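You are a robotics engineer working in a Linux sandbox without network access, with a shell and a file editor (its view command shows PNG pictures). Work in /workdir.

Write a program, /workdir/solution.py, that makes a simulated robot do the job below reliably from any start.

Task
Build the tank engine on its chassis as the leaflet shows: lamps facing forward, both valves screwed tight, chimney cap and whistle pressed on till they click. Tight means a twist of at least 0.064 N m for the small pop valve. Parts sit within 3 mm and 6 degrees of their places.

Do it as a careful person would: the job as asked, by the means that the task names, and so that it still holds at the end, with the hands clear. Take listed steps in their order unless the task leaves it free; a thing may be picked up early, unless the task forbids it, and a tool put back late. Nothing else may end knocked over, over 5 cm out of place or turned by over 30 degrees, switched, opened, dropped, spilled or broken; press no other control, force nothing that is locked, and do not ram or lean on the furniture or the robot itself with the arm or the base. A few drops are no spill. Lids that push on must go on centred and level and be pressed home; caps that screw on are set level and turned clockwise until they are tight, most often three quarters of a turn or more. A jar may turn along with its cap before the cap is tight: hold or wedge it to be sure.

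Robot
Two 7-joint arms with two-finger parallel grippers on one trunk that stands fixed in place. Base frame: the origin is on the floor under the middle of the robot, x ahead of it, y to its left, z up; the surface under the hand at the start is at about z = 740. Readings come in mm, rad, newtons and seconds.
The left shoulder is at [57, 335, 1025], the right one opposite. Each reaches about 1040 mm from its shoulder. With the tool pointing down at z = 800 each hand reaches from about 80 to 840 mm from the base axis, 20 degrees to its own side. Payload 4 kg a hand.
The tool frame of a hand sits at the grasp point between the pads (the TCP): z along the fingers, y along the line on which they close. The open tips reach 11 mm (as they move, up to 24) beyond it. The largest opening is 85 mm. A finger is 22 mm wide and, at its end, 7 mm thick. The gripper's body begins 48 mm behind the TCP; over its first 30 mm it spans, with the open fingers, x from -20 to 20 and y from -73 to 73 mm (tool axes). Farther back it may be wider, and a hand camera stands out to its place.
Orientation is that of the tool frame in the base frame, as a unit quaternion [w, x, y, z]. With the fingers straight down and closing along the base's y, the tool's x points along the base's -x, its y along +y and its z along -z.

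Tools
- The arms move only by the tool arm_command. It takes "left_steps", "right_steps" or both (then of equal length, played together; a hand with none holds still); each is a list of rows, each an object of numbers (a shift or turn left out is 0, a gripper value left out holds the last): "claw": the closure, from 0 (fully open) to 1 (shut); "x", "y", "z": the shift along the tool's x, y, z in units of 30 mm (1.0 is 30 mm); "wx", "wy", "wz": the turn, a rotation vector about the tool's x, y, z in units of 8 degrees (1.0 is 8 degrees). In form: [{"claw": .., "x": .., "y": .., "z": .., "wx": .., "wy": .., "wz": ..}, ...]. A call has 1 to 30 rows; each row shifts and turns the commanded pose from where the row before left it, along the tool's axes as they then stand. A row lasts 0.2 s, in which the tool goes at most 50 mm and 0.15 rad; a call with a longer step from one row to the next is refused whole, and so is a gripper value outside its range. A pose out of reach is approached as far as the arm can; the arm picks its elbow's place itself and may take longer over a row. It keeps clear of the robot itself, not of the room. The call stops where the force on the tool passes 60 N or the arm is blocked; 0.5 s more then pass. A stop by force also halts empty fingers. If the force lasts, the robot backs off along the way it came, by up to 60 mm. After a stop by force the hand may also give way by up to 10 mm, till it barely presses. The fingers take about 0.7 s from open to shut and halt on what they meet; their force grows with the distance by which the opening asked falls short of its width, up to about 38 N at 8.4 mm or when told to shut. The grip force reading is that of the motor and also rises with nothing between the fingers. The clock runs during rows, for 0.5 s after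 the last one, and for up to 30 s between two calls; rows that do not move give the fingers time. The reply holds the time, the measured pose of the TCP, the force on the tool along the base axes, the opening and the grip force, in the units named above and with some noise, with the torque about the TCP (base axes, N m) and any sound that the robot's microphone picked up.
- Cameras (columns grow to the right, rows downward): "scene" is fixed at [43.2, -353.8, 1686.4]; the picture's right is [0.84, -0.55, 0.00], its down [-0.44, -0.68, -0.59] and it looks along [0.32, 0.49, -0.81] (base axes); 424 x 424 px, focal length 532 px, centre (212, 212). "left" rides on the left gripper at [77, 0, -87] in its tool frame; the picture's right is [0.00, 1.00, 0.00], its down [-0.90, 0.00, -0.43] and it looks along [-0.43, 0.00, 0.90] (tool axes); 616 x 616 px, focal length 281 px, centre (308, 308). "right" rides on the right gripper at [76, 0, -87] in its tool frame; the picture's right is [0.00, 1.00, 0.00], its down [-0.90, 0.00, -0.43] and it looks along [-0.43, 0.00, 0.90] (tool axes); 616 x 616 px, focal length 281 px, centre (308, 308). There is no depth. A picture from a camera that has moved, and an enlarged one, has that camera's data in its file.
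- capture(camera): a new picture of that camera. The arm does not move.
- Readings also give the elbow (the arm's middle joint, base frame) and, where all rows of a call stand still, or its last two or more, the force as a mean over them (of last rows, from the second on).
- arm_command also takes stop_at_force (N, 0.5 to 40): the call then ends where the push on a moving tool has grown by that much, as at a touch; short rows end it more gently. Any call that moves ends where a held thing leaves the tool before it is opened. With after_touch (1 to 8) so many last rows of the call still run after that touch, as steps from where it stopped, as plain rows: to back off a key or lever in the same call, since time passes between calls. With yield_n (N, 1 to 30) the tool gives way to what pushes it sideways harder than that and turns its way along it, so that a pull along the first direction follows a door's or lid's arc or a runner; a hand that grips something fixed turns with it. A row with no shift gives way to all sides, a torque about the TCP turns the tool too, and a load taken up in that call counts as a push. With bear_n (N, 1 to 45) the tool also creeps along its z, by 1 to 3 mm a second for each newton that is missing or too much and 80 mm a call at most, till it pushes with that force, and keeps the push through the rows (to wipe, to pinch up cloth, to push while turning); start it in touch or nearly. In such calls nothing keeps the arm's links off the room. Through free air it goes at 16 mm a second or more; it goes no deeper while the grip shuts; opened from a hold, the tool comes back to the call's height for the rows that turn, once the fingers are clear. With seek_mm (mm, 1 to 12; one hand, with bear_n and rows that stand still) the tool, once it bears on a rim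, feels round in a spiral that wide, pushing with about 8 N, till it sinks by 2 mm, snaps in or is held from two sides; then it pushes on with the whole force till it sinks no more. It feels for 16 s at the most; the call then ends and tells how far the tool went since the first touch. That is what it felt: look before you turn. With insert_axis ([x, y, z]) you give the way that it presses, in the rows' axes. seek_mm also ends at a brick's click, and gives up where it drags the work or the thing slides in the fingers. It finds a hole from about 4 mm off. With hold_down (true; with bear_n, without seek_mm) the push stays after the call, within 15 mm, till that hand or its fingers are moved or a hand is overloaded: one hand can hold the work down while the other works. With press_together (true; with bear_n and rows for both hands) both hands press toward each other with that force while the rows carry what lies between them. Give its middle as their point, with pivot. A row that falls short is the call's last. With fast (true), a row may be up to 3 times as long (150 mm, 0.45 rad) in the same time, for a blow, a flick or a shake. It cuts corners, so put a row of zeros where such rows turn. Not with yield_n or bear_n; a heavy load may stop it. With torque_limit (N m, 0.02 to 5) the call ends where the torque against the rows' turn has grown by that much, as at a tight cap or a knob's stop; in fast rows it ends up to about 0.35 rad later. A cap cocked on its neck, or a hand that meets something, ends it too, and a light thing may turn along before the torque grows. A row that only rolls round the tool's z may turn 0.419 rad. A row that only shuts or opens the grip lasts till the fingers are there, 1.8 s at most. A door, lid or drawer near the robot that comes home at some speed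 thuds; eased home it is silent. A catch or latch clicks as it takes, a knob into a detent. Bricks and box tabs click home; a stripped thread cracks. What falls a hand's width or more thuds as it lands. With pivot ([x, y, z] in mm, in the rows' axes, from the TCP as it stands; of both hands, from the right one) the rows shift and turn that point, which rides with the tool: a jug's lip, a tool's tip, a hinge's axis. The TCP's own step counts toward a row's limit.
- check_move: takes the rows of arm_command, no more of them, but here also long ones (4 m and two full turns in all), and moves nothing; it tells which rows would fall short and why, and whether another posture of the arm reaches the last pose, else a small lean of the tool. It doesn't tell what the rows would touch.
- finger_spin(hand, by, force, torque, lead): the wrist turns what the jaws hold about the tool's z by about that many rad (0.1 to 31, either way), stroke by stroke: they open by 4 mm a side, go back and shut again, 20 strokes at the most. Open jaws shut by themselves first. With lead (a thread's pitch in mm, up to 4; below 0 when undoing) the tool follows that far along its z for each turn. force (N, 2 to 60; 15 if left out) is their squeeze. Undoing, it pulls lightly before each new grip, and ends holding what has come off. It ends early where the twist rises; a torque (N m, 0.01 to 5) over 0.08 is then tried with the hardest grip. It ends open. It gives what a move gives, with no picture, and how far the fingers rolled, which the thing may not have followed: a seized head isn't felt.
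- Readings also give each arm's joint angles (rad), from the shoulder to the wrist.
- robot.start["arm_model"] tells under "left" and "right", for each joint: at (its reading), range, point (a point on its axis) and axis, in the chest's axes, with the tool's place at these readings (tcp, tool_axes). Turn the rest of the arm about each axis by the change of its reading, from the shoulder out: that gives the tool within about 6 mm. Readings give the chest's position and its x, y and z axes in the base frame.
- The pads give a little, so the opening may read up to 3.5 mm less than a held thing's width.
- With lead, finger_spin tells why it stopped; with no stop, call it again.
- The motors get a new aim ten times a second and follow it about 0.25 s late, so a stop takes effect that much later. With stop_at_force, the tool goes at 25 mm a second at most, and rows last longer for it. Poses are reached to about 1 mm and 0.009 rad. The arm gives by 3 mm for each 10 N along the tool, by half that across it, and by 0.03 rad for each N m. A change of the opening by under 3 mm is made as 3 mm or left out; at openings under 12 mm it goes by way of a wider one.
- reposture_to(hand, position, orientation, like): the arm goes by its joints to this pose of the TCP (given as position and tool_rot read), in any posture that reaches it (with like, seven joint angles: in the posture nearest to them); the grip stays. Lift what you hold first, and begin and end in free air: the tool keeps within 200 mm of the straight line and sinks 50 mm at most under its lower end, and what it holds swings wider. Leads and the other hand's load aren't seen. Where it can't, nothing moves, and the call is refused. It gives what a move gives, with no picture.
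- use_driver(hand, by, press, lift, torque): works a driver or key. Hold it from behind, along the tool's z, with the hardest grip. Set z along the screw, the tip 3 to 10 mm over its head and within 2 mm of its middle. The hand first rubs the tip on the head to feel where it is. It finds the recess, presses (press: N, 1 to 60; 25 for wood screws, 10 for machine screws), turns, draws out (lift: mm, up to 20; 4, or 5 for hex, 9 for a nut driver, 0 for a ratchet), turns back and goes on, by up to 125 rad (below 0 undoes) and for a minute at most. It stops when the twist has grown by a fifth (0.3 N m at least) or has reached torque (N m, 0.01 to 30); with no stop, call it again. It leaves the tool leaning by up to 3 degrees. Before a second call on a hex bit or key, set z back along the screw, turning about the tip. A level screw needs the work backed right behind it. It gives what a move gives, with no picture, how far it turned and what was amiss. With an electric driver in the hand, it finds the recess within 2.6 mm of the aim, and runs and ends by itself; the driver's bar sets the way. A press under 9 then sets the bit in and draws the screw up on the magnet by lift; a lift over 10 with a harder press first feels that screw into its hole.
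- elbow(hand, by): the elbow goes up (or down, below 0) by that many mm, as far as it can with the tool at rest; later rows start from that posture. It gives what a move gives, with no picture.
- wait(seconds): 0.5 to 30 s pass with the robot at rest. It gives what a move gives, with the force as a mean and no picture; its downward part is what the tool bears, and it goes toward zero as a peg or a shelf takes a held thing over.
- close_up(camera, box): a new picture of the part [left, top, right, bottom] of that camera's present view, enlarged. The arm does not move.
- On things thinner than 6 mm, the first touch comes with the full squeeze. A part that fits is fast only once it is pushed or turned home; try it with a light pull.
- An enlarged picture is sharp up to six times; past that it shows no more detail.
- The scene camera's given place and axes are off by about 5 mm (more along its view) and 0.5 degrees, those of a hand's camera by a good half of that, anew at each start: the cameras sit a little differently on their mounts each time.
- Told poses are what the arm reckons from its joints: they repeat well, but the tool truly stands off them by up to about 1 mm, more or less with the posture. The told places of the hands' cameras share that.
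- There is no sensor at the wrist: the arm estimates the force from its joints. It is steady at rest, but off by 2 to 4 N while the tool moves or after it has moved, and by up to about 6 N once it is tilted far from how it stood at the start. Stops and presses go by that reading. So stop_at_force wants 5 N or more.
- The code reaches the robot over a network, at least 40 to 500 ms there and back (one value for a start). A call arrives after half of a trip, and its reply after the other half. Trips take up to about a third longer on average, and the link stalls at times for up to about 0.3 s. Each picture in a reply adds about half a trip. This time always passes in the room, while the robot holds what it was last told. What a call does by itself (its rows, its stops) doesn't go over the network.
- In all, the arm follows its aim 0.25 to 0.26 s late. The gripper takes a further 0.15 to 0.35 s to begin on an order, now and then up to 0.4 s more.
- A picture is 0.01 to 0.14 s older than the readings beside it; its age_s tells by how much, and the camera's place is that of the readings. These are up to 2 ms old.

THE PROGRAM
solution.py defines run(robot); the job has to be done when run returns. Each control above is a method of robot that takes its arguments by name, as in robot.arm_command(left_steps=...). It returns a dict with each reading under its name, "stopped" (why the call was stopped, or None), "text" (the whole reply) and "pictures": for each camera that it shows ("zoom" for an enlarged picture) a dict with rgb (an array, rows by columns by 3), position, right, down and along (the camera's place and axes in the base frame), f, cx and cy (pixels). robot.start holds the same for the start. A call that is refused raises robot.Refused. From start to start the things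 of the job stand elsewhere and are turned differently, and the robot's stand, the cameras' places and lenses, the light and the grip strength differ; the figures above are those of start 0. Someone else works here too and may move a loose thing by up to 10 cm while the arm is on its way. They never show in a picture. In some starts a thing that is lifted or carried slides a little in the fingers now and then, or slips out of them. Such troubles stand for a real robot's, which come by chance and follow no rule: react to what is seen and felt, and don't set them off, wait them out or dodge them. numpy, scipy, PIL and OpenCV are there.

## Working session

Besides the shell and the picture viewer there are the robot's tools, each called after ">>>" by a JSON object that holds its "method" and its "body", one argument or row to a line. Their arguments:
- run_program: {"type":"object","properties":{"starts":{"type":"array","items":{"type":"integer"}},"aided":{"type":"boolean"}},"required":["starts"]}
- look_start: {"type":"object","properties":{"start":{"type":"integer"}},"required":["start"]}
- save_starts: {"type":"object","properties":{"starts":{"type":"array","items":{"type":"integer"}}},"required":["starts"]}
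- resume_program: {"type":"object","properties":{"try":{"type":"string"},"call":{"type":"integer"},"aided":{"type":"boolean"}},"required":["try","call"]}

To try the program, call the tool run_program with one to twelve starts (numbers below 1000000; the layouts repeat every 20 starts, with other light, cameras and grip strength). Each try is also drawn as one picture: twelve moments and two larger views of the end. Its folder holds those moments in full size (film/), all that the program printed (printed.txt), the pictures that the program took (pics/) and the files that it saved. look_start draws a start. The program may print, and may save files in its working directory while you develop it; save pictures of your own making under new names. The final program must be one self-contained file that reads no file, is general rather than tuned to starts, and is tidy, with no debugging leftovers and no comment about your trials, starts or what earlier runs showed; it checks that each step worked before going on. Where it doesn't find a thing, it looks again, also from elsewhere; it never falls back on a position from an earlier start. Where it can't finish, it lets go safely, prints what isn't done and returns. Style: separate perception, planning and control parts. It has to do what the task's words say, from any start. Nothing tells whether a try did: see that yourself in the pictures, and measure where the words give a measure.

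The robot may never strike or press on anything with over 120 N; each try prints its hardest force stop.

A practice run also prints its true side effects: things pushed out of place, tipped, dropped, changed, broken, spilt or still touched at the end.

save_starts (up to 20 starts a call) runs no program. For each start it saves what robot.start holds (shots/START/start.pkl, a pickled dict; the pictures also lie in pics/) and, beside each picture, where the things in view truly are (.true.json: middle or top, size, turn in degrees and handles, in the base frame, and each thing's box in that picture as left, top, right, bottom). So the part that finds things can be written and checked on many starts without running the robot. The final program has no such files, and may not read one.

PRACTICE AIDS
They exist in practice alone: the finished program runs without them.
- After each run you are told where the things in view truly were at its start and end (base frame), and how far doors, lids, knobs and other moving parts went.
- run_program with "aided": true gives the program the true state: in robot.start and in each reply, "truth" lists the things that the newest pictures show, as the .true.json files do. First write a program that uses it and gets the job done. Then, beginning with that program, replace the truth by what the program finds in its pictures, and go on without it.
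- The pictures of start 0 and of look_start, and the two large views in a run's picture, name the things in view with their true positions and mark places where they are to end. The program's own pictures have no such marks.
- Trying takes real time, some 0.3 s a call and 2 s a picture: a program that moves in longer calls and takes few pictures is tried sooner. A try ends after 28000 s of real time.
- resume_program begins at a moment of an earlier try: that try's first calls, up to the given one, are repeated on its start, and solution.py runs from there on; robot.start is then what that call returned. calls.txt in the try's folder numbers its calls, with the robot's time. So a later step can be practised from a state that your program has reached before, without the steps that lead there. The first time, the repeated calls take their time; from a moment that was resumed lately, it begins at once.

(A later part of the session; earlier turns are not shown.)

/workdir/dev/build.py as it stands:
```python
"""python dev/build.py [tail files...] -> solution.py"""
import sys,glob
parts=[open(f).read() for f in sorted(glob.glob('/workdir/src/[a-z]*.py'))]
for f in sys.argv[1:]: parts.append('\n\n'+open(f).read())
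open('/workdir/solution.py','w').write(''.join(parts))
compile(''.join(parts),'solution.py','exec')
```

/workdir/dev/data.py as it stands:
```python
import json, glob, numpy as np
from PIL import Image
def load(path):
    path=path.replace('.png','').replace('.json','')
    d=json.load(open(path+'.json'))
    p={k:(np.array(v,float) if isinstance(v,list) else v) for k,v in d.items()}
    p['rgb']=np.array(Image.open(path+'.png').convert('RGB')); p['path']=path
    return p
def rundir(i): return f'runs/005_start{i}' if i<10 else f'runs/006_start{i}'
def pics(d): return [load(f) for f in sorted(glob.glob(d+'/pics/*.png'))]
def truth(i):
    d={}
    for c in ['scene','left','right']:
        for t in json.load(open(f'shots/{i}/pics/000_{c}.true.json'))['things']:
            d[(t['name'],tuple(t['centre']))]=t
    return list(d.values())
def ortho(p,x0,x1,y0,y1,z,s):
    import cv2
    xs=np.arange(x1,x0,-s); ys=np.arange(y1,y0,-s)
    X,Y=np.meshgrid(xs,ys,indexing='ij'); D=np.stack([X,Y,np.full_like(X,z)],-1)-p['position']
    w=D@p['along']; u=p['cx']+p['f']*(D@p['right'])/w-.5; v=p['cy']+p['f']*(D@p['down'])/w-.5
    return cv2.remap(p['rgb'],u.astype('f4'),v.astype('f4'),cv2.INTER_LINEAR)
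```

```bash
cd /workdir && cat src/e_control.py
```

```text
# ======================================================================================
# Control
# ======================================================================================

ROW_SHIFT, ROW_TURN, ROWS = 45.0, 0.14, 30      # the longest row used, in mm and rad, and the rows in a call
LADEN_SHIFT = 30.0  # the longest row with a part in the hand
TOUCH, FIRM_TOUCH = 8.0, 14.0       # the forces in N at which guarded moves end
SQUEEZE = 10.0      # the fingers are asked to close this far into a part, which gives their full force


class Setback(Exception):
    """A step did not work out. The job goes on from what a new look round `spot` shows."""

    def __init__(self, message, spot=None):
        super().__init__(message)
        self.spot = spot


class OutOfReach(Setback):
    """The arm cannot take a pose."""


def raised(T, height):
    return shift(z=height) @ T


def paced(start, legs, speed=ROW_SHIFT):
    """Poses one row apart along the legs of a way, slower at both ends of each leg."""
    poses = []
    for leg in legs:
        path = [poses[-1] if poses else start] + list(leg)
        steps = np.array([difference(b, a) for a, b in zip(path, path[1:])])
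        lengths = np.maximum(np.linalg.norm(steps[:, :3], axis=1) / speed, np.linalg.norm(steps[:, 3:], axis=1) / ROW_TURN) + 1e-9
        ends = np.cumsum(lengths)
        for count in itertools.count(1):
            marks = np.arange(count) + 0.5
            shares = np.minimum(1, np.minimum(marks, count - marks) / (1.5 if speed > 5 else 0.5))
            if shares.sum() >= ends[-1]:
                break
        for mark in np.cumsum(shares) / shares.sum() * ends[-1] if ends[-1] > 1e-4 else ():
            i = min(np.searchsorted(ends, mark), len(ends) - 1)
            poses.append(nudged(path[i], steps[i] * (1 - (ends[i] - mark) / lengths[i])))
    return poses


def rows_for(start, poses):
    rows = []
    for before, after in zip([start] + list(poses), poses):
        step = inverse(before) @ after
        values = np.concatenate([step[:3, 3] / 30, np.degrees(rotation_vector(step[:3, :3])) / 8])
        rows.append(dict(zip(('x', 'y', 'z', 'wx', 'wy', 'wz'), values.tolist())))
    return rows


class Link:
    """The calls to the robot, with the newest readings."""

    def __init__(self, robot):
        self.robot, self.readings, self.clicks = robot, dict(robot.start), 0

    def call(self, control, **arguments):
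        try:
            reply = getattr(self.robot, control)(**arguments)
        except self.robot.Refused as refusal:
            raise Setback(f'{control} was refused: {refusal}') from None
        self.readings.update(reply)
        self.clicks += any(word in str(reply.get('heard')) for word in ('click', 'snap'))
        return reply


@dataclass
class Load:
    """A thing in the fingers."""
    thing: Thing
    pose: np.ndarray        # in the tool frame, as last seen
    expected: np.ndarray    # in the tool frame, as it was gripped or as it has slid since
    width: float
    source: np.ndarray      # where it was taken from


class Arm:
    """An arm with its gripper and camera. Rows move a commanded pose that cannot be read; `aim` keeps track of it."""

    def __init__(self, link, side):
        self.link, self.side, self.load = link, side, None
        start = link.robot.start
        model, chest = start['arm_model'][side], pose(np.array(start['chest axes']).T, start['chest position'])
        self.chain, self.camera = Chain(model, chest), View(start['pictures'][side])
        self.parking = self.chain.tools(np.array([[*PARKED[side], 0]]))[0, :3, 3]
        self.roll_sign = np.sign(np.dot(model['axis'][-1], np.array(model['tool_axes'])[:, 2]))
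        self.offset, self.mount = np.zeros(3), np.eye(4)      # corrections to the told places of the tool and the camera
        self.aim, self.lens = self.tool, inverse(self.tool) @ self.camera.told

    def reading(self, name):
        return self.link.readings[f'{self.side}_{name}']

    @property
    def tool(self):
        w, x, y, z = self.reading('tool_rot')
        return pose(Rotation.from_quat([x, y, z, w]).as_matrix(), self.reading('position') + self.offset)

    @property
    def gap(self):
        return float(np.clip(self.reading('finger_gap'), 0, FULL_GAP))

    @property
    def roll(self):
        return self.roll_sign * math.degrees(self.reading('joint angles')[-1])

    @property
    def parked(self):
        return np.linalg.norm(self.tool[:3, 3] - self.parking) < 20

    @property
    def twisted(self):
        """Whether the joints have crept toward their stops, the arm leans back or the wrist has flipped over."""
        swivel, lift, upper_arm, _, forearm, wrist, _ = self.reading('joint angles')
        return max(abs(swivel), abs(upper_arm), abs(forearm)) > 2 or lift < -0.35 or wrist < 0

    def outline(self, gap=None):
        """Points on the hand and on what it holds, in the tool frame."""
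        points = [hand_points(self.gap)] + ([] if gap is None else [hand_points(gap)])
        if self.load:
            points.append(apply(self.load.pose, self.load.thing.kind.mesh.surface(6.0)[0]))
        return np.concatenate(points)

    def send(self, poses, gap=None, **options):
        """Plays the poses row by row and tells why it stopped, if it did."""
        for batch in batches(len(poses), ROWS):
            chunk = poses[batch]
            rows = rows_for(self.aim, chunk)
            if gap is not None:
                rows[0]['claw'] = float(np.clip(1 - gap / FULL_GAP, 0, 1))
            stopped = self.link.call('arm_command', **{f'{self.side}_steps': rows}, **options)['stopped']
            self.aim = self.tool if stopped or 'bear_n' in options else chunk[-1]
            if self.load and ('left the tool' in (stopped or '') or self.gap < max(self.load.width - SQUEEZE, 0) + 1.5):
                thing = self.load.thing
                thing.pose, thing.lost, thing.fallen, self.load = self.tool @ self.load.pose, True, True, None
                raise Setback(f'the {thing.kind.name} slipped out of the fingers', thing.middle)
            if stopped:
                return stopped
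        return None

    def move(self, *legs, gap=None):
        """Goes through free air."""
        poses = paced(self.aim, legs, LADEN_SHIFT if self.load else ROW_SHIFT)
        if not poses and gap is None:
            return
        poses = poses or [self.aim]
        length = np.linalg.norm(poses[-1][:3, 3] - self.aim[:3, 3])
        stopped = self.send(poses, gap)
        error = difference(self.tool, self.aim)
        astray = np.linalg.norm(error[:3]) > 3 or np.linalg.norm(error[3:]) > 0.04
        self.aim = nudged(self.aim, error * (1 if astray else 0.5 * (length > 15)))
        if stopped:
            raise Setback(f'the {self.side} arm did not arrive: {stopped}', self.tool[:3, 3])
        if np.linalg.norm(error[:3]) > 8 or np.linalg.norm(error[3:]) > 0.1:
            raise OutOfReach(f'the {self.side} arm fell short')

    def lower(self, depth, speed=2.0, slack=0.0, trim=np.zeros(6)):
        """Goes slowly down by so much, first making a small step aside, and tells whether it met something.

        Friction in the joints can pass for a touch. So one before the last `slack` mm has to repeat at a higher force.
        """
        way, before = [nudged(raised(self.aim, -drop), trim) for drop in (min(depth / 2, 2), depth)], np.inf
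        for force in (TOUCH, FIRM_TOUCH, FIRM_TOUCH, FIRM_TOUCH):
            if not self.send(paced(self.aim, [way if force == TOUCH else way[1:]], speed), stop_at_force=force):
                return False
            height = self.tool[2, 3]
            if before - height < 1.2 or height - way[1][2, 3] < slack:
                break
            before = height
        return True

    def sink(self, goal, onward=0.0, slack=0.0):
        """Goes down to a pose in stages and tells whether it met something on the way, or so many mm further on.

        Each stage makes up for how far the friction in the joints has left the one before aside.
        """
        height, trim = self.aim[2, 3] - goal[2, 3], np.zeros(6)
        self.move([raised(goal, height)])
        for level in [level for level in (14, 6) if level < height - 3] + [0]:
            if self.lower(height - level, 4, trim=trim):
                return True
            height, trim = level, difference(raised(goal, level), self.tool) * 0.8
        return onward > 0 and self.lower(onward, slack=slack, trim=trim)

    def bear(self, force):
        """Presses straight down with a force and rises again. Gives the height to which the tool got."""
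        self.send([self.aim] * 10, bear_n=force, insert_axis=(-Z @ self.aim[:3, :3]).tolist())
        height = self.tool[2, 3]
        self.send(paced(self.aim, [[raised(self.aim, 60)]], 8))
        self.aim = self.tool
        return height

    def spin(self, angle, torque, lead):
        """Screws in what is between the fingers, by up to so many rad, and tells whether the twist rose."""
        stopped = self.link.call('finger_spin', hand=self.side, by=angle, torque=torque, lead=lead)['stopped']
        self.aim = self.tool
        return bool(stopped)

    def set_gap(self, gap):
        self.send([self.aim], gap)

    def take_posture(self, angles):
        """Goes by the joints to these angles, and tells whether there was a way."""
        tool = self.chain.tools(angles[None])[0]
        x, y, z, w = Rotation.from_matrix(tool[:3, :3]).as_quat().tolist()
        try:
            self.link.call('reposture_to', hand=self.side, position=tool[:3, 3].tolist(), orientation=[w, x, y, z], like=angles.tolist())
        except Setback:
            return False
        self.aim = self.tool
        return True

    def reaches(self, poses):
        """Whether the arm can go through these poses, each of which may be far from the one before."""
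        return not self.link.call('check_move', **{f'{self.side}_steps': rows_for(self.aim, poses)}).get(
            f'{self.side} hand would fall short')

    def look(self, points=None, margin=12.0):
        """A picture of the hand's camera, enlarged round the points with a margin in mm."""
        camera, size = self.camera, int(self.camera.size[0])
        camera.told = self.tool @ self.lens
        camera.set_mount(self.mount)
        if points is None:
            picture = self.link.call('capture', camera=self.side)['pictures'][self.side]
        else:
            pixels, depths = camera.project(points)
            low, high = np.clip(pixels.min(0), 0, size), np.clip(pixels.max(0), 0, size)
            side = int(np.clip((high - low).max() + 2 * margin * camera.f / np.median(depths), size / 6 + 1, size))
            left, top = np.clip((low + high - side) / 2, 0, size - side).astype(int).tolist()
            picture = self.link.call('close_up', camera=self.side, box=[left, top, left + side, top + side])['pictures']['zoom']
        picture = dict(picture, position=picture['position'] + self.offset)
        return View(picture, self.mount, [(finger_mesh(round(self.gap)), self.tool)], camera.tints)


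class Rig:
    """Both arms among the things of a scene. One works at a time while the other is parked."""

    def __init__(self, robot, scene):
        self.scene, self.link, self.random = scene, Link(robot), np.random.default_rng(0)
        self.arms = {side: Arm(self.link, side) for side in SHOULDERS}

    def heights(self, arm, margin):
        return self.scene.heights(arm.load and arm.load.thing, margin=margin)

    def above(self, arm, tool, least=0.0, gap=None):
        """A pose over this one at which the hand is clear of everything, at least so much higher."""
        return raised(tool, max(self.heights(arm, 2).lift_for(arm.outline(gap), tool[None], 6)[0], least))

    def easiest(self, tools):
        """The arms with these poses, the pairs that are easiest to take up first."""
        options = []
        for arm in self.arms.values():
            costs = strain(arm.side, tools) + 20 * arm.parked + 0.04 * abs(arm_shape(arm.side, tools)[2] - arm.roll)
            options += [(cost, arm, tool) for cost, tool in zip(costs, tools) if np.isfinite(cost)]
        return [(arm, tool) for _, arm, tool in sorted(options, key=lambda option: option[0])]

    def take_up(self, tools, gap):
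        """Brings an empty hand to one of these poses. Gives its arm, or None if neither gets there."""
        for arm, tool in self.easiest(np.array(tools))[:5]:
            with contextlib.suppress(OutOfReach):
                self.claim(arm)
                self.travel(arm, tool, gap)
                return arm
        return None

    def withdraw(self, arm):
        arm.move([self.above(arm, arm.aim, 45)])

    def claim(self, arm):
        """Parks the other arm, and gives this one an easy posture if it has lost that."""
        for other in self.arms.values():
            if other is not arm:
                self.park(other)
        if arm.twisted:
            self.unwind(arm)

    def park(self, arm):
        if not arm.parked and not arm.twisted:
            poses = np.array([tool_pose(arm.parking, yaw) for yaw in range(0, 360, 15)])
            with contextlib.suppress(OutOfReach):
                self.travel(arm, poses[np.argmin(abs(arm_shape(arm.side, poses)[2] - np.clip(arm.roll, -120, 120)))])
        if not arm.parked:
            self.unwind(arm)

    def unwind(self, arm):
        """Parks an arm joint by joint, which works from any posture and ends in an easy one."""
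        heights = self.scene.wary_heights(arm.load and arm.load.thing)
        rise = heights.lift_for(arm.outline(), arm.aim[None], 70)[0]
        for share in (1, 0.6, 0.3) if rise else ():
            if arm.reaches([raised(arm.aim, share * rise)]):
                arm.move([raised(arm.aim, share * rise)])
                break
        for _ in range(10):
            start = np.array(arm.reading('joint angles'))
            end = np.append(PARKED[arm.side], np.clip(start[6], -2, 2))
            way = way_by_joints(arm.chain, start, end, heights, arm.outline(), self.random)
            if all(arm.take_posture(angles) for angles in way) or arm.take_posture(end):
                return
            start = np.array(arm.reading('joint angles'))
            arm.take_posture(start + 0.2 * self.random.random(7) * np.clip(end - start, -1, 1))
        raise Setback(f'the {arm.side} arm is stuck in its posture')

    def carry(self, arm, goal):
        """Takes what the hand holds to the goal, by way of an easy posture if the present one does not lead there."""
        try:
            self.travel(arm, goal)
        except OutOfReach:
            self.unwind(arm)
            self.travel(arm, goal)

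    def travel(self, arm, goal, gap=None):
        """Takes the tool over everything to the goal, and slowly where it has to go down among the things.

        The fingers change their opening once they are clear.
        """
        heights = self.scene.wary_heights(arm.load and arm.load.thing)
        if np.linalg.norm(difference(goal, arm.aim)[:2]) < 15 and close(goal, arm.aim, 80, 12) and gap is None:
            top = max(goal[2, 3], arm.aim[2, 3])
            arm.move([raised(arm.aim, top - arm.aim[2, 3])], [raised(goal, top - goal[2, 3])], [goal])
            return
        try:
            for up, across, down in route(arm.side, arm.aim, goal, arm.roll, heights, arm.outline(gap)):
                if arm.reaches(up + across[1::2] + down):
                    break
            else:
                raise OutOfReach(f'the {arm.side} arm cannot get there')
            unsafe = max(across[-1][2, 3] - goal[2, 3] - 12, 0)
            if gap is None or abs(gap - arm.gap) < 0.5:
                arm.move(up, across, [raised(goal, unsafe)])
            else:
                arm.move(up)
                arm.move(across, [raised(goal, unsafe)], gap=gap)
        except OutOfReach:
            self.scene.refused.append((arm.side, goal))
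            raise
        if unsafe and arm.lower(unsafe, 5):
            raise Setback(f'the {arm.side} hand met something on its way down', goal[:3, 3])

    def rehearse(self, arm, *tools):
        """Makes sure, without moving, that the arm can go down to each of these poses in turn."""
        path, at, roll, heights = [], arm.aim, arm.roll, self.scene.wary_heights()
        for tool in tools:
            up, across, down = route(arm.side, at, tool, roll, heights, arm.outline())[0]
            path += up + across[3::4] + down
            at, roll = tool, arm_shape(arm.side, tool)[2]
            if not arm.reaches(path):
                self.scene.refused.append((arm.side, tool))
                raise OutOfReach(f'the {arm.side} arm cannot take the planned grip')
```

```bash
cd /workdir && cat dev/tr.py dev/rivals.py dev/labpics.py dev/lab.py dev/drop.py dev/trace.py
```

```text
exec(open('/workdir/dev/lib.py').read())
KINDS={k.name:k for k in LOOSE_KINDS+(CHASSIS,BOARD,CARD)}
def load_scene(d,s=None):
    s=s or Scene(); seats={x.name:x for x in LEAFLET}
    s.things=[Thing(KINDS[n],T,seats.get(x),*(r[:3]+[0]+r[3:] if len(r)==4 else r)) for n,T,x,*r in d['things']]; s.board=None if d['board'] is None else Thing(BOARD,d['board'])
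    s.chassis=next((t for t in s.things if t.kind is CHASSIS),None); s.refused=list(d['refused']); return s
class Run:
    def __init__(s,name):
        s.dir=name if os.path.isdir(name) else sorted(glob.glob('/workdir/runs/%s*'%name))[0]; s.__dict__.update(pickle.load(open(s.dir+'/trace.pkl','rb')))
        s.files=sorted(glob.glob(s.dir+'/pics/*.png'),key=lambda f:int(os.path.basename(f).split('_')[0])); s.files=s.files[len(s.files)-len(s.views):]; s.tints={'left':[],'right':[]}
        for st in s.states[-1:]: s.tints={k:list(a[5]) for k,a in st['arms'].items()}
    def view(s,i,mount=None):
        d=s.views[i]; p=load(s.files[i]); p['position']=p['position']+d.get('offset',0); v=View(p,d['mount'] if mount is None else mount,[(finger_mesh(round(d['gap'])),d['tool'])],s.tints[d['side']]); v.side=d['side']; v.tool=d['tool']; v.call=i; return v
    def find(s,k):
        f=s.finds[k]; return load_scene(f['scene']),[s.view(i,m) for i,m in zip(f['views'],f['mounts'])],[KINDS[n] for n in f['wanted']],f['zone'],f['tumbled']
    def show(s,k,size=400,crop=1.5,j=0,**kw):
        l=s.log[k]; return draw(s.view(l['views'][j]),[(KINDS[l['name']].mesh,l['pose'])],crop=crop,size=size,others=[(KINDS[n].mesh,T) for n,T in l['others']],**kw)
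    def scene(s,k=-1): return load_scene(s.states[k]['scene'])
def desc(mv):
    d=lambda T:'yaw %.0f lean %.0f slant %.0f'%(yaw_of(swing(T[:3,2],-Z)@T@DOWN),angle_between(T[:3,2],-Z),angle_between(T[:3,:3]@(CAMERA_SPOT-20*Z),Z)); g=inverse(mv.thing.pose)@mv.take.tool
    return '%s %s cost %.0f w %.1f take[%.0f %s] leave[%.0f %s] tip %s to %s'%(mv.thing,mv.side,mv.cost,mv.width,mv.take.cost,d(mv.take.tool),mv.leave.cost,d(mv.leave.tool),apply(g,[0,0,finger_tip(mv.width)]).round(1),mv.target.centre.round())
exec(open('/workdir/dev/tr.py').read())
def nm(T):
    u=T[2,:3]; i=abs(u).argmax(); return ('+' if u[i]>0 else '-')+'xyz'[i]+'%.0f'%np.degrees(np.arccos(min(1,abs(u[i]))))
for a in sys.argv[1:]:
    name,n=a.split('.'); r=Run('030_start'+name); d=pickle.load(open(r.dir+'/lab.pkl','rb'))['drops'][int(n)]
    sc=r.scene(d['state']); th=sc.things[d['index']]; print('==',a,d['kind'],nm(th.pose))
    for tag,vs in (('far',r.finds[d['find']]['views']),('near',d['views']),('hover',d['hover'])):
        ev=[Evidence(r.view(i),sc.known(th)) for i in vs]; t0=time.time()
        ss=sorted([sighted(th.kind,T,ev,sc) for T in [th.pose]+look_alikes(th.kind,th.pose,True)],key=lambda s:-s.merit)
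        print('  ',tag,' | '.join('%s y%.0f s%.2f g%.2f'%(nm(s.thing.pose),yaw_of(s.thing.pose),s.support,s.gain) for s in ss[:5]),'%.1fs'%(time.time()-t0))
exec(open('/workdir/dev/tr.py').read())
ims=[]
for name in sys.argv[1:]:
    r=Run(name); L=pickle.load(open(r.dir+'/lab.pkl','rb'))
    for n,d in enumerate(L['drops']):
        sc=r.scene(d['state']); th=sc.things[d['index']]; vs=d['hover'] or d['views']
        if not vs: print(name,n,d['kind'],'lost'); continue
        im=draw(r.view(vs[0]),[th.body],crop=1.5,size=220,gain=1.4); cv2.putText(im,'%s.%d'%(name[-3:],n),(3,13),0,.45,(0,0,255),1); ims.append(im)
        print(name[-3:],n,d['kind'],th.middle.round(),'up',th.pose[2,:3].round(1))
while len(ims)%6: ims.append(ims[0]*0)
cv2.imwrite('view/a.png',np.vstack([np.hstack(ims[i:i+6]) for i in range(0,len(ims),6)])[...,::-1])
# practice only: show undersides (start 0) or tumble parts and record views
def settle(b,kind):
    for _ in range(3):
        try:
            while b.scout.unsure: b.scout.recheck(b.scout.unsure.pop())
            if kind in b.scene.missing() and _==0: b.scout.survey([kind])
            return
        except Setback as e: log('** settle',e)
def grab(b,thing):
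    for _ in range(2):
        if thing.lost: return None,None
        src=Site(b.scene,thing,thing.pose)
        ms=[m for spot in free_spots(b.scene,thing,2) for s in sites_at(b.scene,thing,spot,rests(thing.kind)[0])[::2] for m in [best_move(src,s,150,200)] if m]
        if not ms: return None,None
        m=min(ms,key=lambda m:m.cost); arm=b.rig.arms[m.side]
        try:
            b.rig.claim(arm); b.take(arm,m); return arm,m
        except Setback as e:
            log('** grab',e); b.scout.unsure+=[] if e.spot is None else [e.spot]; settle(b,thing.kind)
    return None,None
def show(b,arm,m):
    other=[a for a in b.rig.arms.values() if a is not arm][0]; s=1 if arm.side=='left' else -1
    A=tool_pose((500,70*s,1000),90*s,-80); B=tool_pose((500,-90*s,1000),-90*s,-80)
    A,B=[min([T,T@turn(Z,180)],key=lambda T:-T[2,0]) for T in (A,B)]
    if A[1,2]*s>0: A,B=shift(0,140*s)@shift(0,-10*s)@B,shift(0,-130*s)@A
    log('** show',arm.load.thing.kind.name,v1(A[:3,2],2),v1(B[:3,2],2),'pic',PICS[0])
    b.rig.carry(arm,A); b.rig.travel(other,B,85)
    for roll in (0,70):
        arm.move([A@turn(Z,roll*np.sign(-arm.roll+1e-3))])
        th=arm.load.thing; th.pose=arm.tool@arm.load.pose; v=other.look(corners_of(th),12); SHOWN.append((th.kind.name,th.pose,v.call))
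    b.rig.park(other); b.set_down(arm,m.thing_source,PLAY)
SHOWN=[]; DROPS=[]
def lab(robot):
    b=Builder(robot); b.step(); b.step(); rnd=np.random.default_rng(int(abs(robot.start['left_position'][0])*10))
    showing=abs(robot.start['left_position'][0]-457)+abs(robot.start['left_position'][1]-294.4)<1
    kinds=[SANDBOX,LAMP,LID,CAP,CHIMNEY,DOME,WHISTLE,TANK,COAL,ROOF,SMOKEBOX,BUNKER,CAB,BOILER]
    if not showing: kinds=[kinds[i] for i in rnd.permutation(len(kinds))]+[LAMP,SANDBOX,LID,TANK]
    used=[]
    for kind in kinds:
        if b.rig.link.readings['time_s']>1450: break
        things=[t for t in b.scene.loose(kind) if t not in used]
        if not things: continue
        thing=things[0]; used.append(thing); mark(b,kind.name); T0=thing.pose
        try:
            arm,m=grab(b,thing)
            if not arm: continue
            if showing:
                M=namedtuple('M','thing_source'); show(b,arm,M(T0)); continue
            spot=m.target.centre; hm=b.scene.heights(thing,margin=4)
            tools=np.array([shift(*spot[:2],800)@turn(apply(turn(Z,rnd.uniform(0,360)),X),rnd.uniform(50,85))@turn(Z,rnd.uniform(0,360))@DOWN for _ in range(60)])
            tools[:,2,3]+=hm.lift_for(arm.outline(),tools,rnd.uniform(15,50))
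            for tool in tools[np.argsort(strain(arm.side,tools)-.4*np.degrees(np.arccos(-tools[:,2,2])))[:4]]:
                with contextlib.suppress(OutOfReach): b.rig.travel(arm,tool); break
            load,arm.load=arm.load,None; thing.pose,thing.lost,thing.fallen=arm.tool@load.pose,True,True
            arm.set_gap(min(load.width+30,85)); arm.move([raised(arm.aim,60)])
            log('** DROP',kind.name,v1(thing.middle,0)); f0=len(FINDS); b.scout.unsure.append(thing.middle); settle(b,kind)
            mark(b,'after '+kind.name); rec=dict(kind=kind.name,find=f0,state=len(STATES)-1,index=b.scene.things.index(thing),views=[],hover=[]); DROPS.append(rec)
            if not thing.lost:
                rec['views']=[v.call for v in b.scout.close_views(thing)]
                a=b.rig.take_up([b.rig.above(arm,tool_pose(thing.middle,y,15),50) for y in rnd.uniform(0,360,3)],min(85,2*kind.mesh.radius+10))
                if a: rec['hover']=[a.look(corners_of(thing),20).call]
        except Setback as e:
            log('** lab',e)
            with contextlib.suppress(Setback): b.put_back()
        pickle.dump(dict(shown=SHOWN,drops=DROPS),open('lab.pkl','wb'))
    pickle.dump(dict(shown=SHOWN,drops=DROPS),open('lab.pkl','wb')); b.leave()
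def print(*a,**k):
    log('**',*a); t=' '.join(map(str,a))
    if t.startswith('Traceback'): _print('#%d'%CALLS[0],t[-600:])
def run(robot): guarded(lab,robot)
# stress test: let go of parts in mid-carry (practice only, run aided)
RND=[None]; DROPPED=Counter(); P_DROP=0.5
_send=Arm.send
def send(self,poses,gap=None,**options):
    if RND[0] is None: RND[0]=np.random.default_rng(int(abs(self.camera.told[:3,3].sum())*1e4)%100000+int(self.camera.f*1000))
    if self.load and not options and gap is None and len(poses)>=9 and not DROPPED[self.load.thing]:
        DROPPED[self.load.thing]+=1
        if RND[0].random()<P_DROP:
            k=int(RND[0].integers(4,len(poses)-1)); load=self.load
            _send(self,poses[:k]); self.load=None
            _send(self,poses[k:k+3],load.width+8)
            thing=load.thing; thing.pose,thing.lost,thing.fallen=self.tool@load.pose,True,True
            log('** DROP',thing.kind.name,v1(thing.middle,0))
            raise Setback(f'the {thing.kind.name} slipped out of the fingers',thing.middle)
    return _send(self,poses,gap,**options)
Arm.send=send
def print(*a,**k):
    log('**',*a); t=' '.join(map(str,a))
    if t.startswith(('Not done','The engine','Traceback')): _print('#%d'%CALLS[0],t[:60] if t[0]=='N' else t[-600:])
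LIMIT[0]=3400
import pickle, time, traceback, sys, io
np.set_printoptions(precision=1,suppress=True,linewidth=200)
KINDS={k.name:k for k in LOOSE_KINDS+(CHASSIS,BOARD,CARD)}
MESHNAME={id(k.mesh):n for n,k in KINDS.items()}
LOG=[]; CALLS=[0]; PICS=[0]; TXT=open('trace.txt','w'); VIEWS={}; FINDS=[]
_print=print
def log(*a): _print(*a,file=TXT,flush=True)
def print(*a,**k):
    log('**',*a); t=' '.join(map(str,a))
    if t.startswith(('Not done','The engine','Traceback')): _print('#%d'%CALLS[0],t[:60] if t[0]=='N' else t[-600:])
    elif not t.startswith((' ','find')) and SAID[t]<1 and len(SAID)<9: _print('#%d'%CALLS[0],t[:110])
    if not t.startswith((' ','find')): SAID[t]+=1
SAID=Counter(); LIMIT=[2700]
class Enough(BaseException): pass
def v1(v,n=1): return '['+' '.join('%.*f'%(n,x) for x in v)+']'
_call=Link.call
def call(self,control,**a):
    try: r=_call(self,control,**a); CALLS[0]+=1
    except Setback as e: log('   refused',str(e)[:300],{k:v for k,v in a.items() if not k.endswith('steps')}); raise
    if control in('arm_command','finger_spin','reposture_to','wait'):
        side='right' if 'right_steps' in a or a.get('hand')=='right' else 'left'
        rows=a.get(side+'_steps',[])
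        log('   #%d %s %s n%d'%(CALLS[0],control[:4],side[0],len(rows)),' '.join('%s=%s'%(k[:4],v1(v) if k=='like' else v) for k,v in a.items() if not k.endswith('_steps') and k not in('insert_axis','hand','position','orientation')),'t%.0f'%r['time_s'],v1(r[side+'_position']),'F',v1(r[side+'_wrist_force'],0),'q'+v1(r[side+'_joint angles'])*(len(rows)>5 and len(a)==1 or not rows),'g',r[side+'_finger_gap'],r[side+'_grasp_force'],(r['stopped'] or '').replace('the force on the tool changed by as much as was asked','TOUCH').replace('stopped in ','').replace(' (%s hand)'%side,'').split('; the c')[0][:160],{k:str(v)[:200] for k,v in r.items() if not k.startswith(('left_','right_','chest','left joints','right joints','stopped')) and k not in('text','time_s','stopped','pictures','truth')} or '')
    if control=='check_move' and any('fall short' in k for k in r): log('   #%d check'%CALLS[0],[str(v)[:260] for k,v in r.items() if 'fall short' in k])
    return r
Link.call=call
_look=Arm.look
def look(self,*a,**k):
    v=_look(self,*a,**k); v.call=PICS[0]; PICS[0]+=1; v.tool=self.tool; v.gap=self.gap; v.side=self.side
    VIEWS[v.call]=dict(tool=v.tool,gap=v.gap,mount=v.mount,side=v.side,offset=self.offset,by=traceback.extract_stack()[-2].name); return v
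Arm.look=look
_fit=fit
def fit(mesh,start,views,known,others=(),reaches=(4,2,1),mount=None):
    r=_fit(mesh,start,views,known,others,reaches,mount); by=traceback.extract_stack()[-2].name
    if by!='sighted':
        name=MESHNAME.get(id(mesh),'?'); d=difference(r.pose,start)
        LOG.append(dict(name=name,start=start,known=known,others=[(MESHNAME.get(id(m),'?'),T) for m,T in others],reaches=reaches,pose=r.pose,support=r.support,shown=r.shown,views=[v.call for v in views],by=by))
        if by not in('doubt','seen_place') or r.support<.35 or traceback.extract_stack()[-3].name=='line_up': log('  fit[%d] %s %s'%(len(LOG)-1,by,name),[v.call for v in views],'at',v1(r.pose[:3,3]),'d',v1(d[:3]),v1(np.degrees(d[3:])),'sup %.2f n%d'%(r.support,r.shown),'' if mount is None else ('mount',v1(difference(views[0].mount,np.eye(4))*[1,1,1,57.3,57.3,57.3],2)))
    return r
_reading=best_reading
def best_reading(s,evidence,*a,**k):
    r=_reading(s,evidence,*a,**k); T=r.thing.pose
    log('  read',r.thing.kind.name,v1(T[:3,3]),'yaw %.0f tilt %.0f'%(yaw_of(T),angle_between(T[:3,2],Z)),'s%.2f g%.2f m%.2f'%r[1:],'' if r is s else 'FLIP from m%.2f'%s.merit); return r
_sighted=sighted
def sighted(kind,T,evidence,scene,rough=True):
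    r=_sighted(kind,T,evidence,scene,rough)
    if not rough: log('  fine',kind.name,'s%.2f g%.2f m%.2f'%r[1:])
    return r
_presence=presence
def presence(kind,found,evidence):
    r=_presence(kind,found,evidence); by=traceback.extract_stack()[-2].name
    if by!='doubt' or r<.75: log('  pres',by,kind.name,'%.2f'%r)
    return r
_find=find_things
def find_things(scene,views,wanted,zone,tumbled=False,bar=.78):
    k=dict(bar=bar)
    t0=time.process_time(); before=dump_scene(scene); old=list(scene.known()); r=_find(scene,views,wanted,zone,tumbled,**k)
    FINDS.append(dict(scene=before,views=[v.call for v in views],wanted=[w.name for w in wanted],zone=zone,tumbled=tumbled,k=k,after=dump_scene(scene),mounts=[v.mount for v in views]))
    left=[w.name for w in wanted]; [left.remove(t.kind.name) for t in scene.known() if t not in old]
    (print if left else log)('find[%d]'%(len(FINDS)-1),'views',[v.call for v in views[:1]+views[-1:]],'of %d'%len(wanted),'NOT',left,'leads',[(l.thing.kind.name,v1(l.thing.middle,0),round(l.merit,2)) for l in r[:3]],'%.0fs'%(time.process_time()-t0)); return r
_next=next_move
def next_move(s,seat):
    t0=time.process_time(); mv=_next(s,seat)
    if mv:
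        d=lambda T:'yaw %.0f lean %.0f'%(yaw_of(swing(T[:3,2],-Z)@T@DOWN),angle_between(T[:3,2],-Z)); g=inverse(mv.thing.pose)@mv.take.tool
        log('  plan %s %s cost %.0f w %.1f take[%.0f p%.1f %s] leave[%.0f p%.1f %s] tip %s to %s %.1fs'%(mv.thing.kind.name,mv.side,mv.cost,mv.width,mv.take.cost,mv.take.play,d(mv.take.tool),mv.leave.cost,mv.leave.play,d(mv.leave.tool),v1(apply(g,[0,0,finger_tip(mv.width)])),v1(mv.target.centre,0),time.process_time()-t0))
    return mv
STATES=[]
def dump_scene(s): return dict(things=[(t.kind.name,t.pose,t.seat and t.seat.name,t.fast,t.lost,t.stopovers,t.presses,t.fallen) for t in s.things],board=s.board and s.board.pose,refused=list(s.refused))
def load_scene(d,s=None):
    s=s or Scene(); seats={x.name:x for x in LEAFLET}
    s.things=[Thing(KINDS[n],T,seats.get(x),*(r[:3]+[0]+r[3:] if len(r)==4 else r)) for n,T,x,*r in d['things']]; s.board=None if d['board'] is None else Thing(BOARD,d['board'])
    s.chassis=next((t for t in s.things if t.kind is CHASSIS),None); s.refused=list(d['refused']); return s
def dump_state(b,name):
    return dict(name=name,scene=dump_scene(b.scene),unsure=list(b.scout.unsure),arms={s:(a.aim,a.mount,a.lens,a.roll_sign,a.camera.f,list(a.camera.tints),a.load and (b.scene.things.index(a.load.thing),a.load.pose,a.load.expected,a.load.width,a.load.source),a.offset,None) for s,a in b.rig.arms.items()},
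      calls=CALLS[0],pics=PICS[0],readings={k:v for k,v in b.rig.link.readings.items() if k not in('pictures','truth')})
def load_state(robot,st):
    class R: start=dict(robot.start if 'arm_model' in robot.start else {},**st['readings']) | dict(pictures={s:dict(rgb=np.zeros((616,616,3),'u1'),f=st['arms'][s][4],cx=308,cy=308,right=X,down=Y,along=Z,position=X) for s in SHOULDERS})
    b=Builder(R); b.rig.link.robot=robot; load_scene(st['scene'],b.scene); b.scout.unsure=list(st['unsure']); b.surveyed=True
    for s,a in b.rig.arms.items():
        a.aim,a.mount,a.lens,a.roll_sign,_,a.camera.tints,l,a.offset,_=st['arms'][s]; a.load=l and Load(b.scene.things[l[0]],*l[1:])
    CALLS[0]=st['calls']; return b
def mark(b,name):
    STATES.append(dump_state(b,name)); log('== [%d] %s  call %d'%(len(STATES)-1,name,CALLS[0])); save()
def save(): pickle.dump(dict(log=LOG,states=STATES,views=VIEWS,finds=FINDS),open('trace.pkl','wb'))
_advance=Builder.advance
def advance(self,seat):
    mark(self,seat.name)
    if self.rig.link.readings['time_s']>LIMIT[0] or sum(s['name']==seat.name for s in STATES)>8: print('Not done: dev limit at',seat.name); raise Enough
    return _advance(self,seat)
Builder.advance=advance
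_recheck=Scout.recheck
_run=run
def guarded(f,*a):
    try: f(*a)
    except Enough: pass
    except Exception: print(traceback.format_exc()[-1500:])
    save(); log('cpu %.0f'%time.process_time())
def run(robot): guarded(_run,robot)
```

```bash
cd /workdir && python dev/build.py dev/trace.py && cat dev/lib.py | head -60 && python dev/labpics.py 030_start205 030_start207 030_start208
```

```text
import sys,pickle,os,glob,time; sys.path.insert(0,'/workdir/dev')
from data import *; from mont import mont
for _f in sorted(glob.glob('/workdir/src/[a-z]*.py')): exec(compile(open(_f).read(),_f,'exec'))
Kind.__repr__=lambda k:k.name; Thing.__repr__=lambda t:'%s%s'%(t.kind.name,t.middle.round())
np.set_printoptions(precision=2,suppress=True,linewidth=170)
def draw(view,bodies,crop=None,size=None,gain=1,others=None,rot=True):
    im=view.rgb.copy(); P=[]
    for i,(m,T) in enumerate(bodies):
        e=expected_edges(view,m,T,[b for j,b in enumerate(bodies) if j!=i] if others is None else others,count=400); P.append(e.pixels)
    P=np.concatenate(P+[np.zeros((0,2))]); size=size or im.shape[0]
    if crop and len(P): c=(P.min(0)+P.max(0))/2; h=(P.max(0)-P.min(0)).max()*.5*crop
    else: c=view.size/2; h=view.size[0]/2
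    s=size/(2*h); M=np.array([[s,0,size/2-s*(c[0]-.5)-.5],[0,s,size/2-s*(c[1]-.5)-.5]])
    im=cv2.warpAffine(im,M,(size,size),flags=cv2.INTER_CUBIC if s>=1 else cv2.INTER_AREA)
    if gain!=1: im=(255*(im/255.)**(1/gain)).astype('u1')
    for q in (P-c)*s+size/2:
        if 0<=q[0]<size and 0<=q[1]<size: im[int(q[1]),int(q[0])]=(255,0,255)
    return im[::-1,::-1].copy() if rot else im
CAM=pose(np.array([[0,1,0],[-.903,0,-.43],[-.43,0,.903]]).T,(76.5,0,-87))
def hviews(d,last=None,gap=85.):
    out=[]; cams={}
    for p in pics(d)[:last]:
        t=p['path'].split('_')[-1]
        if t!='zoom': cams[t]=p['position']
        hand=min(cams,key=lambda c:np.linalg.norm(cams[c]-p['position']))
        if hand=='scene': continue
        v=View(p); v.blockers=[(finger_mesh(gap),v.told@inverse(CAM))]; v.hand=hand; v.zoom=t=='zoom'; v.path=p['path']; out.append(v)
    return out
def up(x,y,yaw,z=749): return shift(x,y,z)@turn(Z,yaw)
205 0 cab [ 471. -283.  791.] up [-0.1  0.1  1. ]
205 1 chimney cap [ 517. -148.  761.] up [-1.   0.1 -0. ]
205 2 lamp [ 390. -185.  757.] up [-1. -0. -0.]
205 3 filler lid [682. 313. 758.] up [-0.9 -0.4  0.1]
205 4 sandbox [503. -97. 761.] up [-1. -0.  0.]
205 5 whistle [ 492. -202.  755.] up [-1. -0.  0.]
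205 6 dome cover [ 475. -108.  766.] up [-1. -0. -0.]
205 7 smokebox [ 589. -194.  778.] up [ 1. -0.  0.]
205 8 chimney [698. -86. 762.] up [-1.  0.  0.]
205 9 lamp [585. -79. 754.] up [-1.   0.   0.3]
205 10 sandbox [ 418. -111.  762.] up [-0.  0.  1.]
207 0 smokebox [306. -91. 873.] up [0.6 0.5 0.7]
207 1 chimney cap [ 452. -114.  760.] up [-1.  0.  0.]
207 2 filler lid [535. -86. 759.] up [-0.6 -0.8  0.1]
207 3 dome cover [ 496. -187.  762.] up [-0.8 -0.6 -0. ]
208 0 whistle [ 419. -288.  748.] up [-1.   0.2  0. ]
208 1 sandbox [ 442. -224.  759.] up [ 0.  -1.  -0.1]
208 2 chimney [ 426. -193.  761.] up [-1.  -0.1  0. ]
208 3 smokebox [ 536. -108.  792.] up [0. 0. 1.]
208 4 filler lid [ 367. -150.  759.] up [-0.1  1.   0. ]
208 5 dome cover [403. -95. 764.] up [-0.8 -0.6  0. ]
208 6 chimney cap [ 520. -171.  761.] up [-1. -0. -0.]
208 7 lamp [ 571. -172.  757.] up [0. 1. 0.]
208 8 lamp [378.  10. 762.] up [0. 0. 1.]
208 9 filler lid [392. 498. 755.] up [ 0. -0.  1.]
```

View /workdir/view/a.png

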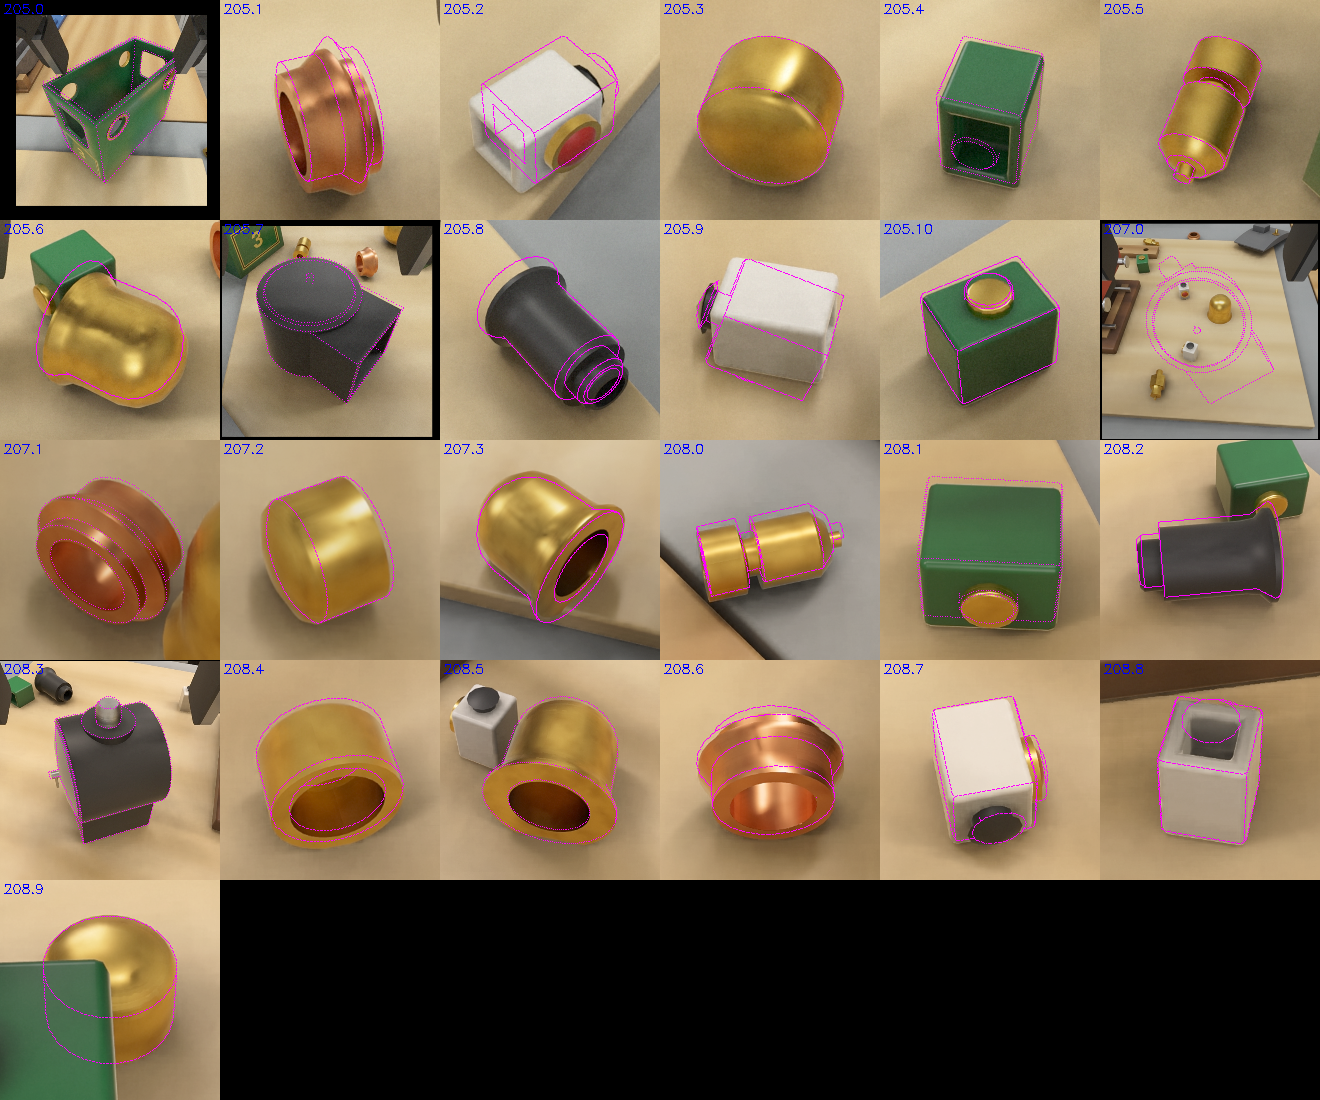

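```bash
cd /workdir && python dev/rivals.py 205.2 205.4 205.7 205.9 208.8 208.7 208.1 205.10 205.0 205.1 205.3 208.6
```

```text
== 205.2 lamp -x0
   far -x12 y-108 s0.41 g0.68 | -x0 y76 s0.39 g0.55 | +y5 y159 s0.35 g0.47 | +y12 y-15 s0.37 g0.42 | -y12 y166 s0.35 g0.46 1.4s
   near -x0 y-105 s0.44 g0.71 | -y4 y162 s0.40 g0.52 | -x0 y76 s0.36 g0.50 | +y4 y167 s0.35 g0.44 | +y0 y-14 s0.35 g0.42 1.8s
   hover -y0 y165 s0.67 g0.70 | -x0 y-103 s0.58 g0.64 | +y0 y-15 s0.60 g0.50 | +y9 y172 s0.46 g0.63 | +z11 y-97 s0.43 g0.45 0.5s
== 205.4 sandbox -x0
   far -x0 y35 s0.36 g0.60 | -x0 y-57 s0.29 g0.59 | -x0 y116 s0.24 g0.65 | +y0 y-57 s0.28 g0.43 | -x0 y-149 s0.19 g0.53 0.5s
   near -x0 y123 s0.55 g0.78 | -x0 y-55 s0.47 g0.69 | -x0 y34 s0.46 g0.69 | -x0 y-146 s0.42 g0.58 | -z0 y54 s0.31 g0.54 0.6s
   hover -x0 y-56 s0.78 g0.60 | -x0 y124 s0.71 g0.74 | -x0 y-147 s0.63 g0.70 | +y0 y-54 s0.50 g0.74 | +z0 y-53 s0.49 g0.60 0.3s
== 205.7 smokebox +x0
   far +x0 y51 s0.21 g0.67 | -x0 y-130 s0.22 g0.60 | +y0 y-39 s0.21 g0.59 | -y0 y142 s0.18 g0.55 | -y0 y-41 s0.13 g0.51 0.8s
   near +x0 y51 s0.26 g0.63 | +y0 y-39 s0.29 g0.51 | -x0 y-130 s0.25 g0.55 | -y0 y142 s0.24 g0.49 | +y0 y143 s0.14 g0.35 0.7s
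   hover +x0 y50 s0.55 g0.80 | -y0 y142 s0.46 g0.57 | -x0 y-129 s0.44 g0.51 | +y0 y-39 s0.35 g0.43 | +y0 y137 s0.25 g0.56 0.4s
== 205.9 lamp -x16
   far -x13 y-18 s0.47 g0.78 | -x24 y159 s0.45 g0.80 | +y13 y72 s0.43 g0.58 | +y20 y-114 s0.40 g0.56 | -y15 y69 s0.43 g0.43 0.6s
   near -x3 y-15 s0.40 g0.69 | +y2 y74 s0.39 g0.48 | -x12 y161 s0.28 g0.63 | -z5 y-18 s0.25 g0.48 | +y13 y-111 s0.27 g0.38 0.8s
   hover -x3 y-19 s0.59 g0.55 | -y2 y-108 s0.57 g0.35 | -x13 y172 s0.42 g0.47 | +y13 y-100 s0.40 g0.42 | +x3 y161 s0.47 g0.22 0.4s
== 208.8 lamp +z0
   far +z0 y-21 s0.52 g0.55 | -z0 y173 s0.56 g0.40 | +z0 y69 s0.48 g0.45 | -z0 y92 s0.51 g0.32 | +z0 y159 s0.47 g0.39 0.7s
   near -z0 y-117 s0.61 g0.47 | +z0 y-21 s0.58 g0.49 | -x0 y-21 s0.49 g0.48 | +z0 y69 s0.56 g0.30 | +z0 y159 s0.55 g0.28 0.7s
   hover +z0 y-20 s0.71 g0.68 | -z0 y2 s0.62 g0.57 | +z0 y70 s0.61 g0.55 | +z0 y160 s0.52 g0.49 | +z0 y-110 s0.55 g0.42 0.3s
== 208.7 lamp +y0
   far -x0 y27 s0.54 g0.74 | +y0 y117 s0.57 g0.66 | -x0 y-153 s0.39 g0.68 | -y0 y116 s0.45 g0.53 | -y0 y-63 s0.51 g0.38 0.4s
   near +y0 y117 s0.62 g0.71 | -x0 y27 s0.50 g0.75 | -y0 y-63 s0.54 g0.38 | -y0 y117 s0.47 g0.49 | -x0 y-154 s0.31 g0.63 0.9s
   hover +y0 y117 s0.76 g0.68 | -x0 y26 s0.65 g0.68 | -x0 y-154 s0.53 g0.62 | -y0 y117 s0.56 g0.47 | -y0 y-63 s0.56 g0.40 0.3s
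== 208.1 sandbox -y4
   far -y4 y70 s0.44 g0.87 | +y0 y71 s0.49 g0.75 | +z0 y71 s0.39 g0.62 | -z0 y113 s0.25 g0.82 | -y17 y-19 s0.28 g0.52 0.3s
   near -y2 y73 s0.55 g0.89 | +y0 y71 s0.53 g0.74 | +z0 y71 s0.42 g0.62 | -z0 y-148 s0.27 g0.77 | -y7 y166 s0.29 g0.61 0.7s
   hover -y1 y71 s0.79 g0.91 | +y0 y71 s0.54 g0.87 | +z0 y71 s0.64 g0.58 | -z0 y-41 s0.38 g0.71 | -y8 y-16 s0.32 g0.53 0.3s
== 205.10 sandbox +z3
   far +z0 y-102 s0.39 g0.59 | -x0 y-103 s0.32 g0.51 | -y11 y-104 s0.32 g0.50 | -x0 y-12 s0.31 g0.48 | +y0 y-102 s0.31 g0.46 0.4s
   near +z0 y-102 s0.47 g0.67 | -z0 y139 s0.29 g0.62 | -y3 y-105 s0.33 g0.47 | +x14 y-104 s0.31 g0.47 | -x0 y-15 s0.31 g0.45 0.7s
   hover +z0 y-103 s0.77 g0.88 | +y0 y-102 s0.58 g0.76 | -y6 y-103 s0.61 g0.62 | -z0 y51 s0.39 g0.71 | +x12 y-107 s0.35 g0.66 0.3s
== 205.0 cab +z6
   far +z6 y-38 s0.47 g0.78 | -z7 y42 s0.35 g0.77 | +y5 y-43 s0.28 g0.53 | -y10 y-31 s0.24 g0.53 0.6s
   near +z5 y-37 s0.37 g0.64 | -z6 y19 s0.30 g0.68 | +y1 y-39 s0.27 g0.47 | -y4 y-35 s0.26 g0.43 0.7s
   hover +z5 y-38 s0.73 g0.76 | -z7 y71 s0.48 g0.73 | +y0 y-41 s0.30 g0.53 | -y11 y-39 s0.25 g0.53 0.3s
== 205.1 chimney cap -x6
   far -x6 y107 s0.34 g0.66 | -x6 y-85 s0.22 g0.67 0.2s
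   near -x6 y106 s0.40 g0.69 | -x6 y-87 s0.30 g0.67 0.5s
   hover -x6 y107 s0.59 g0.89 | -x6 y-88 s0.44 g0.80 0.1s
== 205.3 filler lid -x26
   far -x25 y73 s0.54 g0.94 | -x25 y-52 s0.44 g0.84 0.1s
   near -x25 y76 s0.54 g0.96 | -x25 y-53 s0.46 g0.87 0.2s
   hover -x25 y74 s0.75 g0.97 | -x25 y-53 s0.53 g0.97 0.1s
== 208.6 chimney cap -x0
   far -x0 y140 s0.45 g0.82 | -x0 y-38 s0.28 g0.77 0.1s
   near -x0 y139 s0.62 g0.81 | -x0 y-39 s0.26 g0.71 0.2s
   hover -x0 y139 s0.69 g0.80 | -x0 y-39 s0.50 g0.57 0.1s
```

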